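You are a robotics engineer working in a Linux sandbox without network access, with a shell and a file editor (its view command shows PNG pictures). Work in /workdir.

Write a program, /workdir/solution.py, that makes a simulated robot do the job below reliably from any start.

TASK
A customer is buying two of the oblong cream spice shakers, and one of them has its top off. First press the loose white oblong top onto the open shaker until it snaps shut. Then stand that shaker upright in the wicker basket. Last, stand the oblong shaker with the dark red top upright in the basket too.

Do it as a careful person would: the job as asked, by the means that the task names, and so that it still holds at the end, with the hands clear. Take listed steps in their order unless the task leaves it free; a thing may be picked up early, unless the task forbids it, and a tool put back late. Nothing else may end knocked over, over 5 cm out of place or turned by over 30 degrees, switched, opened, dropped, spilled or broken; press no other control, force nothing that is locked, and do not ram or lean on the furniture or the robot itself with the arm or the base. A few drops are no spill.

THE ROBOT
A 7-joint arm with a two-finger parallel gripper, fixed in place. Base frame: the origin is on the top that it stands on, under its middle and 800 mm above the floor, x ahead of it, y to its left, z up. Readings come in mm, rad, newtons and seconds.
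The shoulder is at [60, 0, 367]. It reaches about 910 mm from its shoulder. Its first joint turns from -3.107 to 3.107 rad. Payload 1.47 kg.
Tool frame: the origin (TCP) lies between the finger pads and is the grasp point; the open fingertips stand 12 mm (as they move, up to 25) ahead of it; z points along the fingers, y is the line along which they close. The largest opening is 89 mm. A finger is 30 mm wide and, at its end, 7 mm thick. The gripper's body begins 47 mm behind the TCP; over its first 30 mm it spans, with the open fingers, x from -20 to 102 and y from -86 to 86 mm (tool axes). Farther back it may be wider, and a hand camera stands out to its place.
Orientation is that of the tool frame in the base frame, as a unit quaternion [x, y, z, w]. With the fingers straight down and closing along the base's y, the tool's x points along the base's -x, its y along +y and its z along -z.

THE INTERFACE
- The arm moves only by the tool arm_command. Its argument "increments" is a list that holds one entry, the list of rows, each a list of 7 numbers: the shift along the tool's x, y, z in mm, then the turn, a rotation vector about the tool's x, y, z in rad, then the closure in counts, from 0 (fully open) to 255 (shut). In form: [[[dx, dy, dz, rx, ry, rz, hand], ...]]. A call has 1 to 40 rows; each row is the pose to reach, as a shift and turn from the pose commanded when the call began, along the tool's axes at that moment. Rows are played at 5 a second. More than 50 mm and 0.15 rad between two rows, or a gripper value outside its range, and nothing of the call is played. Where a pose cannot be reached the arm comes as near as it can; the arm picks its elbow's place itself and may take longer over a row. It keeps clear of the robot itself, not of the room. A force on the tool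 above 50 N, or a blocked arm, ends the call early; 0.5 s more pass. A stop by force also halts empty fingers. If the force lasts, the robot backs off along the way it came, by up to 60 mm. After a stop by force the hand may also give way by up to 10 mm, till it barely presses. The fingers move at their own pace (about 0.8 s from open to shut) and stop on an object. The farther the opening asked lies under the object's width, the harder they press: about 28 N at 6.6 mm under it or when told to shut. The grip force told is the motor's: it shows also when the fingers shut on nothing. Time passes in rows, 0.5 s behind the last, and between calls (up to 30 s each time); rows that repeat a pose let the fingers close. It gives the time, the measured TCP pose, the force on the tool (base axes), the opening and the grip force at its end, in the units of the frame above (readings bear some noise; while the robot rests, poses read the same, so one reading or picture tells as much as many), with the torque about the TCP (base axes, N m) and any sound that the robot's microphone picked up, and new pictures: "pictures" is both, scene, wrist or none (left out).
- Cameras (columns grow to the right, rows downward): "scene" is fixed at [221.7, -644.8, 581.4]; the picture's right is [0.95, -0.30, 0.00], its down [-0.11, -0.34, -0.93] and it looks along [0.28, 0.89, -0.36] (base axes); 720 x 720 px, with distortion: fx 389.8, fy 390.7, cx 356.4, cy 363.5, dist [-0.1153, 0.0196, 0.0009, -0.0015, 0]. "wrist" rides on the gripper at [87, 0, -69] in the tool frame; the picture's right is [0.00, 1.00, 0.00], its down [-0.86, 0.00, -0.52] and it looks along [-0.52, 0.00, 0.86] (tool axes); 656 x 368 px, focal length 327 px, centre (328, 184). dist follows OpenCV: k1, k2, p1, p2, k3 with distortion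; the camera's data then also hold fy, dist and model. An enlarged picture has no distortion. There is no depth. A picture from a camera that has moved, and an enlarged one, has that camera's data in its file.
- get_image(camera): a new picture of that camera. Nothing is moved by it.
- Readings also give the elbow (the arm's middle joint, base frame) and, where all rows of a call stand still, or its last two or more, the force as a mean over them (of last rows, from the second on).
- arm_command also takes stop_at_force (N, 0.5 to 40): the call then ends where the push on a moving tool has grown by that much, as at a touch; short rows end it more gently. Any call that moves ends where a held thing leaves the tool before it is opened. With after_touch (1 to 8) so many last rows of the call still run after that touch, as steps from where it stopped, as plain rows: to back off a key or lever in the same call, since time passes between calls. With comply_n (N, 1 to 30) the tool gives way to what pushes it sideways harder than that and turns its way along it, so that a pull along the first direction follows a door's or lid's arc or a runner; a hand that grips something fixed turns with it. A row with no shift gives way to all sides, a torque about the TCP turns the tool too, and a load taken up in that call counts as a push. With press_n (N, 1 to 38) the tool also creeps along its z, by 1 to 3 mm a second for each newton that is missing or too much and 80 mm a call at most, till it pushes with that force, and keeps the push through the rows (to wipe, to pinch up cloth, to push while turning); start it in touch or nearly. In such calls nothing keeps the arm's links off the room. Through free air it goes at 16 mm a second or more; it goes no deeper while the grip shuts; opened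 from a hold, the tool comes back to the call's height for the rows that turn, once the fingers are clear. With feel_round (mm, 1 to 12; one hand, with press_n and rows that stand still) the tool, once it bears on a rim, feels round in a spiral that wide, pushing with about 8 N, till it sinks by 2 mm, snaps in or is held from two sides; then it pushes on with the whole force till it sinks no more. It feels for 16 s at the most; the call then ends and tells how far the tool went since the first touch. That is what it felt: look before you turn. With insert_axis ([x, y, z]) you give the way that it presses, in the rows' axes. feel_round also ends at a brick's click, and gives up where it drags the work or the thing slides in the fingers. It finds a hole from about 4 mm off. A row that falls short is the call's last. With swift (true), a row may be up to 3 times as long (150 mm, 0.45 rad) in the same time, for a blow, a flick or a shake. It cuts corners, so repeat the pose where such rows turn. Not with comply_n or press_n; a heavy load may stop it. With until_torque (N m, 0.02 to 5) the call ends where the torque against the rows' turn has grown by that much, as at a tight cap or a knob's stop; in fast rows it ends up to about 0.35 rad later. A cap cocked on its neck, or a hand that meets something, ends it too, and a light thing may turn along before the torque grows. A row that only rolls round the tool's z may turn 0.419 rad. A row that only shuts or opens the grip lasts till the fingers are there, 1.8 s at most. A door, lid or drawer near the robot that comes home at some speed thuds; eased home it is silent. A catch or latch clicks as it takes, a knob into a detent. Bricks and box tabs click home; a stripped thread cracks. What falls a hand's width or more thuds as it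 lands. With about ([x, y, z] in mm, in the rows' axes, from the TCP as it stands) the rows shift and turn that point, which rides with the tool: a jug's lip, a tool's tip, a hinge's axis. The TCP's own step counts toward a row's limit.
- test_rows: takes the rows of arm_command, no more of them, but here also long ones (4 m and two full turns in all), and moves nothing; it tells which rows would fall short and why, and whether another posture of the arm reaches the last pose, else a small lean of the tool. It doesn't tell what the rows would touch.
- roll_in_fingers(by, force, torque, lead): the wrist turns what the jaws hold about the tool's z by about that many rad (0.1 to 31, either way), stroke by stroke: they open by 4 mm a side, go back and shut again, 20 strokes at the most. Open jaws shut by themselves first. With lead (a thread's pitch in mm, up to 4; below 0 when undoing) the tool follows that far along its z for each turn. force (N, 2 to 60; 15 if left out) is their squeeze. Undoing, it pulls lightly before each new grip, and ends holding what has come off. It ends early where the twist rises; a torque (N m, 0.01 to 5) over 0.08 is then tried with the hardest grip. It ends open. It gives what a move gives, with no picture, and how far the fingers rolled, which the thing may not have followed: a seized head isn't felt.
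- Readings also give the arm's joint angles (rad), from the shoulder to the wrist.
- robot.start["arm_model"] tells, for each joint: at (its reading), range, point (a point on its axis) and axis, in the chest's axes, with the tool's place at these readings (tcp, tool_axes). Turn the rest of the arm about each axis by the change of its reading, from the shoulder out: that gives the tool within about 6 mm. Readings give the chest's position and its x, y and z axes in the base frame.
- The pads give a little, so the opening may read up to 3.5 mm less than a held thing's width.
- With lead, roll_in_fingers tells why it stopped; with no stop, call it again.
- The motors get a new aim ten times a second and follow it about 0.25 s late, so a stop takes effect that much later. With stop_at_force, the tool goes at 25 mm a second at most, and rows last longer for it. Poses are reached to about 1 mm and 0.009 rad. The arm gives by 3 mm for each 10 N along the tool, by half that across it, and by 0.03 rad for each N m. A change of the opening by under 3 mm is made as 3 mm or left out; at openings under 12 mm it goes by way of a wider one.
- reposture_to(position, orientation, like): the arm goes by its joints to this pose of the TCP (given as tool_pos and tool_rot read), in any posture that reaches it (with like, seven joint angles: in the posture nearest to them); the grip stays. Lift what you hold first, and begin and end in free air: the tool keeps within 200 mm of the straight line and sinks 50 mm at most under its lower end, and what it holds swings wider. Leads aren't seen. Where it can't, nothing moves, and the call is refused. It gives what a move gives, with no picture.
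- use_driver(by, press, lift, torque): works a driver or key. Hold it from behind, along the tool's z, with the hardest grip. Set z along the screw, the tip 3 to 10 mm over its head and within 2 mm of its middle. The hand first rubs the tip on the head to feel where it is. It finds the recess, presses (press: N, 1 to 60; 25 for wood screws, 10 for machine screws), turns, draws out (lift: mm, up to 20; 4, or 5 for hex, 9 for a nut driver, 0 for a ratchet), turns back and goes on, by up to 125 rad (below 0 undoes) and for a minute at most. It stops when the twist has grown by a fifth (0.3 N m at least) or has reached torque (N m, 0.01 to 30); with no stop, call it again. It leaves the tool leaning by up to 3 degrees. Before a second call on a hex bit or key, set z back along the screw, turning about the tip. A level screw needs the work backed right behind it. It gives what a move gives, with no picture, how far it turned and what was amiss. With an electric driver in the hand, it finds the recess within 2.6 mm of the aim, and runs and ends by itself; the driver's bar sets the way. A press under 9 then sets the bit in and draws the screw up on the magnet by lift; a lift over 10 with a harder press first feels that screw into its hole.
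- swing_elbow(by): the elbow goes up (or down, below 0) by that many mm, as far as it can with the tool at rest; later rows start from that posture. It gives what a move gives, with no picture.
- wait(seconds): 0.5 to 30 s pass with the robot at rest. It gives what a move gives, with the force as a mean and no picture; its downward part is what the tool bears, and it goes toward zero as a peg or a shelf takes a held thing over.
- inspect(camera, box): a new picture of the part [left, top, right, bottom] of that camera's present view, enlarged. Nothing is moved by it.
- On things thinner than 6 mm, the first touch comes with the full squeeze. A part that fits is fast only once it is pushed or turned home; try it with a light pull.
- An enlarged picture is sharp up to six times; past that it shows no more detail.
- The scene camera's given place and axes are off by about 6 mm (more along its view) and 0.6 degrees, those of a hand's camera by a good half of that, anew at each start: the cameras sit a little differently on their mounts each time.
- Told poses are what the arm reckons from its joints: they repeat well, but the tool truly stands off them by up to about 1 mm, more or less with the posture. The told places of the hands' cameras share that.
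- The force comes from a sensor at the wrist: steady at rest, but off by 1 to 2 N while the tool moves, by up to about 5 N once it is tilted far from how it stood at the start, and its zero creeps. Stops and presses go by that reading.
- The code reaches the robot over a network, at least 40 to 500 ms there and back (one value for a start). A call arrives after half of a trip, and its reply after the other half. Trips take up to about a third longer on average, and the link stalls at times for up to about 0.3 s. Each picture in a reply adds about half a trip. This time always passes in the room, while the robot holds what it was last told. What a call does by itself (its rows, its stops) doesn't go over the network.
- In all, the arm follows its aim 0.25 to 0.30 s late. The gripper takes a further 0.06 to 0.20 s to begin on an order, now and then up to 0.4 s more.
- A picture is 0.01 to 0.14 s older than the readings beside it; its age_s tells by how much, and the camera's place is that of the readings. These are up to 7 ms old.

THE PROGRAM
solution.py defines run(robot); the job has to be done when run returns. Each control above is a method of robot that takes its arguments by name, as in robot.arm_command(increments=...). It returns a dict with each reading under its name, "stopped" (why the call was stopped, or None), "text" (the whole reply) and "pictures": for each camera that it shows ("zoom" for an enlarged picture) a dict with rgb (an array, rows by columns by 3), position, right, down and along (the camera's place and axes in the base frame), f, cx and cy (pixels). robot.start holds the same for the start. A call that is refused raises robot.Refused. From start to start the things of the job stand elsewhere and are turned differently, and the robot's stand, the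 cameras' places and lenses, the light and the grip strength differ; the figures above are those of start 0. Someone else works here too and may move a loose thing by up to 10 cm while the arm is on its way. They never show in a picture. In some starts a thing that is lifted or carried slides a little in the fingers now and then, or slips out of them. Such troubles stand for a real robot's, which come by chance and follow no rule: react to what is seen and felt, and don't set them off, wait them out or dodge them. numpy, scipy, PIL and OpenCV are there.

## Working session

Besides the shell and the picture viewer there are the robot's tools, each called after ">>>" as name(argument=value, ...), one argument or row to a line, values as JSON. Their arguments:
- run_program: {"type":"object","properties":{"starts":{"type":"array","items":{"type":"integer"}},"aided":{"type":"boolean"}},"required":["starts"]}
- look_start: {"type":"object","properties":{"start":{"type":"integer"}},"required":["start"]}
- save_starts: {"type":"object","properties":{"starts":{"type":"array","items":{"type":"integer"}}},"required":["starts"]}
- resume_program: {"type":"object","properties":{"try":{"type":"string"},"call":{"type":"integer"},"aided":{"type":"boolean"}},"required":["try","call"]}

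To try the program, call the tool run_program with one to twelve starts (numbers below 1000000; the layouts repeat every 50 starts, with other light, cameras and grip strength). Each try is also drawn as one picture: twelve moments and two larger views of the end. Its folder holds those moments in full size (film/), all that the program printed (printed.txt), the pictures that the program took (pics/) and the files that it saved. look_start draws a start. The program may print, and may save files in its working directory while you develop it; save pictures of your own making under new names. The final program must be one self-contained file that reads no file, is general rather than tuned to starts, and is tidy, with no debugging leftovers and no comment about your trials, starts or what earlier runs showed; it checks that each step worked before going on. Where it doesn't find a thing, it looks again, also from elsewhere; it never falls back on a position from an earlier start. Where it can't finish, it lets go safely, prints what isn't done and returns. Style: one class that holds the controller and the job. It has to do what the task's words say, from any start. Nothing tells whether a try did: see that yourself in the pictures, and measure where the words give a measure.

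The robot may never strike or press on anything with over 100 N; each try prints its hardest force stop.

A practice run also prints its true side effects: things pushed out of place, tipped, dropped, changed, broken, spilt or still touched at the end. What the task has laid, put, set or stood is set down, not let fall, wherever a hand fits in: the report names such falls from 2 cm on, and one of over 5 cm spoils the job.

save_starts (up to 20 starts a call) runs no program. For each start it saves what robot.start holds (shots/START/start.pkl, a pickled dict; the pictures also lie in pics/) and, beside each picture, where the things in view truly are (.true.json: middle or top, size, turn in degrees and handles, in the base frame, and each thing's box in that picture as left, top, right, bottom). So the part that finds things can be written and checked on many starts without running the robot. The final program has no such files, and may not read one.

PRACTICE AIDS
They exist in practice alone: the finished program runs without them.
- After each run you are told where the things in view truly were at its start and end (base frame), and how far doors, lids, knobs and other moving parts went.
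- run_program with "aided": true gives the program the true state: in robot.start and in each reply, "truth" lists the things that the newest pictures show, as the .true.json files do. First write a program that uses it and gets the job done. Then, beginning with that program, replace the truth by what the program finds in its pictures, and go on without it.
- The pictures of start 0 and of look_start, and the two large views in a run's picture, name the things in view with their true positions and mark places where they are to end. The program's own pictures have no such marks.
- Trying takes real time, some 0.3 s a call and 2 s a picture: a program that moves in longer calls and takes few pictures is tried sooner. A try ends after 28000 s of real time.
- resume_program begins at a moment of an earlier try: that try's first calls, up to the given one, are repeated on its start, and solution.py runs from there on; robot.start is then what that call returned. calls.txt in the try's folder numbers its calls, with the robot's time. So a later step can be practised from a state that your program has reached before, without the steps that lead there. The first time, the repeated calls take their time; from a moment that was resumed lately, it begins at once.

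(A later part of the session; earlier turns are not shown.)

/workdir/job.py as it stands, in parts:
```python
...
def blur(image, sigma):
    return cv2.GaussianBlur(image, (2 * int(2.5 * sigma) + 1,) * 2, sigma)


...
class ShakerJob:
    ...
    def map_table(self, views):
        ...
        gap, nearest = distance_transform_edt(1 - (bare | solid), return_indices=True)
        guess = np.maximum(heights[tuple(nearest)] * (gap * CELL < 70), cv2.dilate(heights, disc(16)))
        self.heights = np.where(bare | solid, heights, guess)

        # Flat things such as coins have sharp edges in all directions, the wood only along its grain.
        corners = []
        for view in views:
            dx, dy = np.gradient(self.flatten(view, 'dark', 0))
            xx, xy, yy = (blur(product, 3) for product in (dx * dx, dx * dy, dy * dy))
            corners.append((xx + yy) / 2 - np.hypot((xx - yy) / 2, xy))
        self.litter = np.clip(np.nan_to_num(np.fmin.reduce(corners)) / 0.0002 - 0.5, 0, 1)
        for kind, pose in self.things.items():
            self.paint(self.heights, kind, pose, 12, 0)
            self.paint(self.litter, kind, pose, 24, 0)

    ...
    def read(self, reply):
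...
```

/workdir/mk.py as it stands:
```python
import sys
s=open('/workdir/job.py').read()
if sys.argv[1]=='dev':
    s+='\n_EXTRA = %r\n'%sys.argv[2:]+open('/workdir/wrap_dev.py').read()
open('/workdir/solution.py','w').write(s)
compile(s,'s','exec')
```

```bash
cd /workdir && python3 - <<'E'
s=open('job.py').read()
a="xx, xy, yy = (blur(product, 3) for product in (dx * dx, dx * dy, dy * dy))"
assert a in s
s=s.replace(a,"xx, xy, yy = blur(dx * dx, 3), blur(dx * dy, 3), blur(dy * dy, 3)")
open('job.py','w').write(s)
E
python3 mk.py dev; sed -n 30,42p runs/030_start165/calls.txt | cut -c1-200; cat lg.sh; cat sm.py
```

```text
30 50.5 s arm_command
31 52.0 s arm_command
32 53.0 s arm_command
33 53.9 s arm_command
34 55.0 s arm_command
35 56.5 s arm_command
36 58.0 s arm_command
37 59.7 s arm_command
38 61.5 s arm_command
39 63.2 s arm_command
40 64.3 s arm_command
41 67.1 s arm_command
42 69.0 s arm_command
#!/bin/bash
# lg.sh run [from] [to] : condensed log
cut -c1-${W:-200} runs/$1/log.txt | grep -v "376.0 " | awk -v a=${2:-0} -v b=${3:-99999} '$1>=a && $1<=b' | grep -v "${X:-truth}"
import sys,re,glob
for d in sorted(glob.glob('runs/%s_*'%sys.argv[1])):
    L=open(d+'/log.txt').read().splitlines(); o=[]; ctx=''
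    for i,l in enumerate(L):
        t=l.split(None,2)[2] if len(l.split(None,2))>2 else l
        if t.startswith('table_height'): o.append('th'+t.split()[1])
        if t.startswith('= aim_top'): seat=float(t.split()[4]); ctx='seat'; o.append('aim(q%s,%s)'%tuple(re.findall(r'q=0?([\d.]+)',' '.join(L[i-2:i]))))
        if t.startswith('press_top'): ctx='press'
        if t.startswith(('stand_in','let_go','bring_near')): ctx=''
        if 'stop_at_force' in t and ctx:
            z=float(re.search(r'tcp \[[^,]*,[^,]*, ([^\]]*)',t).group(1))-float(o[[k for k,x in enumerate(o) if x.startswith('th')][-1]][2:]); o.append('%s%+.1f'%(ctx[0],z-(seat if ctx=='seat' else 91.3)))
        if 'heard' in t: o.append(t[t.index('heard')+7:][:14]+''.join(re.findall(r"press_n': (\d+)",t)))
        if t.startswith('!!') and not L[i-1].split(None,2)[2].startswith('!!'): o.append('!%s:%s'%(l.split()[0],t[t.find("(")+2:][:30]))
        if t.startswith('bring_near'): o.append('>'+t.split()[1])
        if t.startswith('unwind') and int(l.split()[0])>0: o.append('UNW')
        if 'stopped in' in t and 'as much as was asked' not in t: o.append('STOP'+l.split()[0])
    qs=[(float(m.group(2)),m.group(1),l.split()[0]) for l in L for m in [re.search(r'fit (\w+) .*q=([\d.]+)',l)] if m]
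    print(d[5:],' '.join(o[:int(sys.argv[2]) if len(sys.argv)>2 else 30]),'| lowq',sorted(qs)[:3])
```

>>> resume_program(
  try="runs/030_start165",
  call=37,
)

```text
start 165: the program ran to its end; ended at 366 s after 173 calls; force stops 0; side effects: none; picture: runs/032_start165/film.png
truly, at the start (base frame, mm): paprika-labeled shaker middle [882.0, -112.0, 30.0], turned -171.0 degrees; wicker basket middle [449.0, -190.0, 41.0], turned 4.0 degrees; pepper-labeled shaker middle [220.0, -130.0, 30.0], turned -90.0 degrees; pepper-labeled shaker flap middle [220.0, -154.0, 65.0], turned to -0.0 degrees (shut 0.0, open 120.0); pepper-labeled shaker top middle [220.0, -130.0, 59.0], turned -90.0 degrees
truly, at the end (base frame, mm): paprika-labeled shaker middle [488.0, -186.0, 37.0], turned 94.0 degrees; wicker basket middle [449.0, -190.0, 41.0], turned 4.0 degrees; pepper-labeled shaker middle [406.0, -192.0, 37.0], turned -86.0 degrees; pepper-labeled shaker flap middle [407.0, -216.0, 72.0], turned to -0.0 degrees (shut 0.0, open 120.0); pepper-labeled shaker top middle [406.0, -192.0, 66.0], turned -86.0 degrees; paprika-labeled shaker flap middle [487.0, -167.0, 72.0], turned to -0.0 degrees (shut 0.0, open 120.0); paprika-labeled shaker top middle [488.0, -186.0, 66.0], turned 94.0 degrees; coin middle [405.0, 10.0, 1.0], turned -20.0 degrees; coin middle [450.0, 10.0, 1.0], turned -90.0 degrees; sponge middle [310.0, 30.0, 16.0]; scale power switch middle [548.0, 14.0, 22.0], slid to 0.0 (shut 0.0, open 8.0); rubber stamp middle [410.0, 120.0, 39.0], turned 0.0 degrees; kitchen scale tare button middle [670.0, 14.0, 19.0], slid to -0.0 (shut 0.0, open 2.0); kitchen scale middle [615.0, 100.0, 9.0], turned 0.0 degrees; spray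 bottle middle [270.0, 200.0, 135.0], turned -80.0 degrees
truly, parts that move: pepper-labeled shaker flap turns from 0 (shut) to 120 (open) degrees: -0 at the start, -0 to -0 on the way, -0 at the end; paprika-labeled shaker flap turns from 0 (shut) to 120 (open) degrees: -0 at the start, -0 to -0 on the way, -0 at the end; salt-labeled shaker flap turns from 0 (shut) to 120 (open) degrees: -0 at the start, -0 to -0 on the way, -0 at the end; kitchen scale tare button slides from 0 (shut) to 2 (open) mm: -0 at the start, -0 to -0 on the way, -0 at the end; dial turns from 0 (shut) to 355 (open) degrees: 0 at the start, 0 to 0 on the way, 0 at the end; scale power switch slides from 0 (shut) to 8 (open) mm: 0 at the start, 0 to 0 on the way, 0 at the end; spray bottle trigger turns from 0 (shut) to 20 (open) degrees: -0 at the start, -0 to -0 on the way, -0 at the end; cash box key turns from 0 (shut) to 90 (open) degrees: 0 at the start, 0 to 0 on the way, 0 at the end
Done.
calls 173 time 365.7
```

View /workdir/runs/032_start165/film.png

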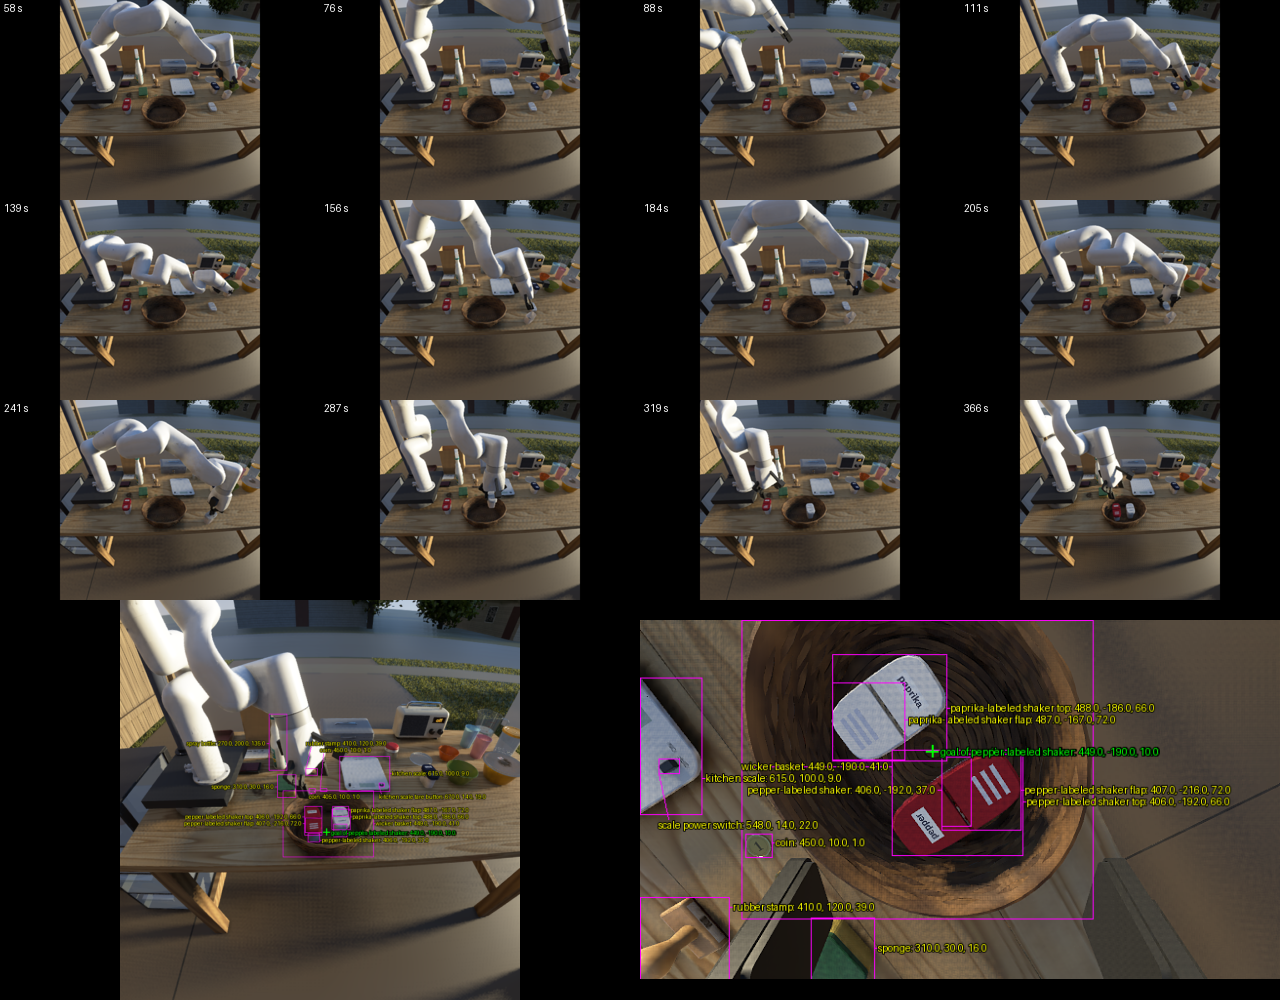

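```bash
cd /workdir && python3 sm.py 032 30; W=170 ./lg.sh 032_start165 8 45 | head -80
```

```text
032_start165 >open >top th0.65 th0.44 aim(q.99,.98) s+0.2 p+0.2 snap30 | lowq [(0.79, 'basket', '112'), (0.79, 'basket', '137'), (0.8, 'basket', '128')]
  21   96.8  things {'basket': '[445.9 -190.9 0.00 0.05]', 'red': '[220.1 -130.1 0.00 1.57]', 'open': '[938.0 -34.1 0.00 0.34]', 'top': '[790.6 -130.2 0.00 1.57]'} {shift
  21   96.8 close_shaker
  21   96.8   locate top
  21   96.8     travel [752.6 -123.4 160.9 -0.18 0.55]
  24  108.0     fit top [790.6 -130.2 0.00 1.57] -> [790.0 -130.2 0.00 1.57] 89.9deg q=0.98
  24  108.0   locate open
  24  108.0     travel [878.6 -31.7 156.8 -0.04 0.68]
  27  111.9     fit open [938.0 -34.1 0.00 0.34] -> [937.7 -34.3 0.00 0.34] 19.3deg q=0.99
  27  111.9   shaker_may_stay
  27  111.9    = shaker_may_stay False 
  27  111.9   bring_near open
  27  111.9     pick open
  27  111.9       travel [850.4 -64.8 105.2 0.34 0.96]
  30  117.6       fit open [937.7 -34.3 0.00 0.34] -> [938.2 -34.2 0.00 0.34] 19.4deg q=0.99
  33  121.9       fit open [938.2 -34.2 0.00 0.34] -> [938.0 -34.1 0.00 0.34] 19.3deg q=0.99
  34  124.1       *  {'stop_at_force': 6} tcp [908.9, -44.7, 62.6] F [-0.4, 0.3, 0.2] w 62.9 
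  35  125.8      = pick {kind=open, pose=[908.4 -44.6 62.2 0.34 0.96], lean=0.96, width=39.20, yaw=0, opening=63.20, offset=[-33.1 -0.01 61.4], square=False, cost=4.84} 
  35  125.8     choose_site {kind=open, pose=[908.4 -44.6 62.2 0.34 0.96], lean=0.96, width=39.20, yaw=0, opening=63.20, offset=[-33.1 -0.01 61.4], square=False, cost=4.8
  35  125.8      = choose_site {place=[723.2 -240.2 0.00], pose=[696.1 -255.8 62.3 0.52 0.96], cost=1.82, enclosed=False} cpu 11.7
  35  125.8     put_down {place=[723.2 -240.2 0.00], pose=[696.1 -255.8 62.3 0.52 0.96], cost=1.82, enclosed=False}
  35  125.8       travel [696.1 -255.8 76.3 0.52 0.96]
  38  143.1        q [-1.38 1.51 1.08 1.59 -0.40 0.31 -1.29]
  39  145.8       *  {'stop_at_force': 3} tcp [696.2, -255.8, 62.3] F [-0.1, 0.2, 0.3] w 38.0 stopped in row 10: the force on the tool changed by as much as was asked; th
  43  151.8     locate open
  43  151.8       travel [686.9 -227.0 160.9 -0.35 0.55]
```

```bash
cd /workdir && cp job.py job_v6.py && python3 mk.py dev
```

```text
(no output)
```

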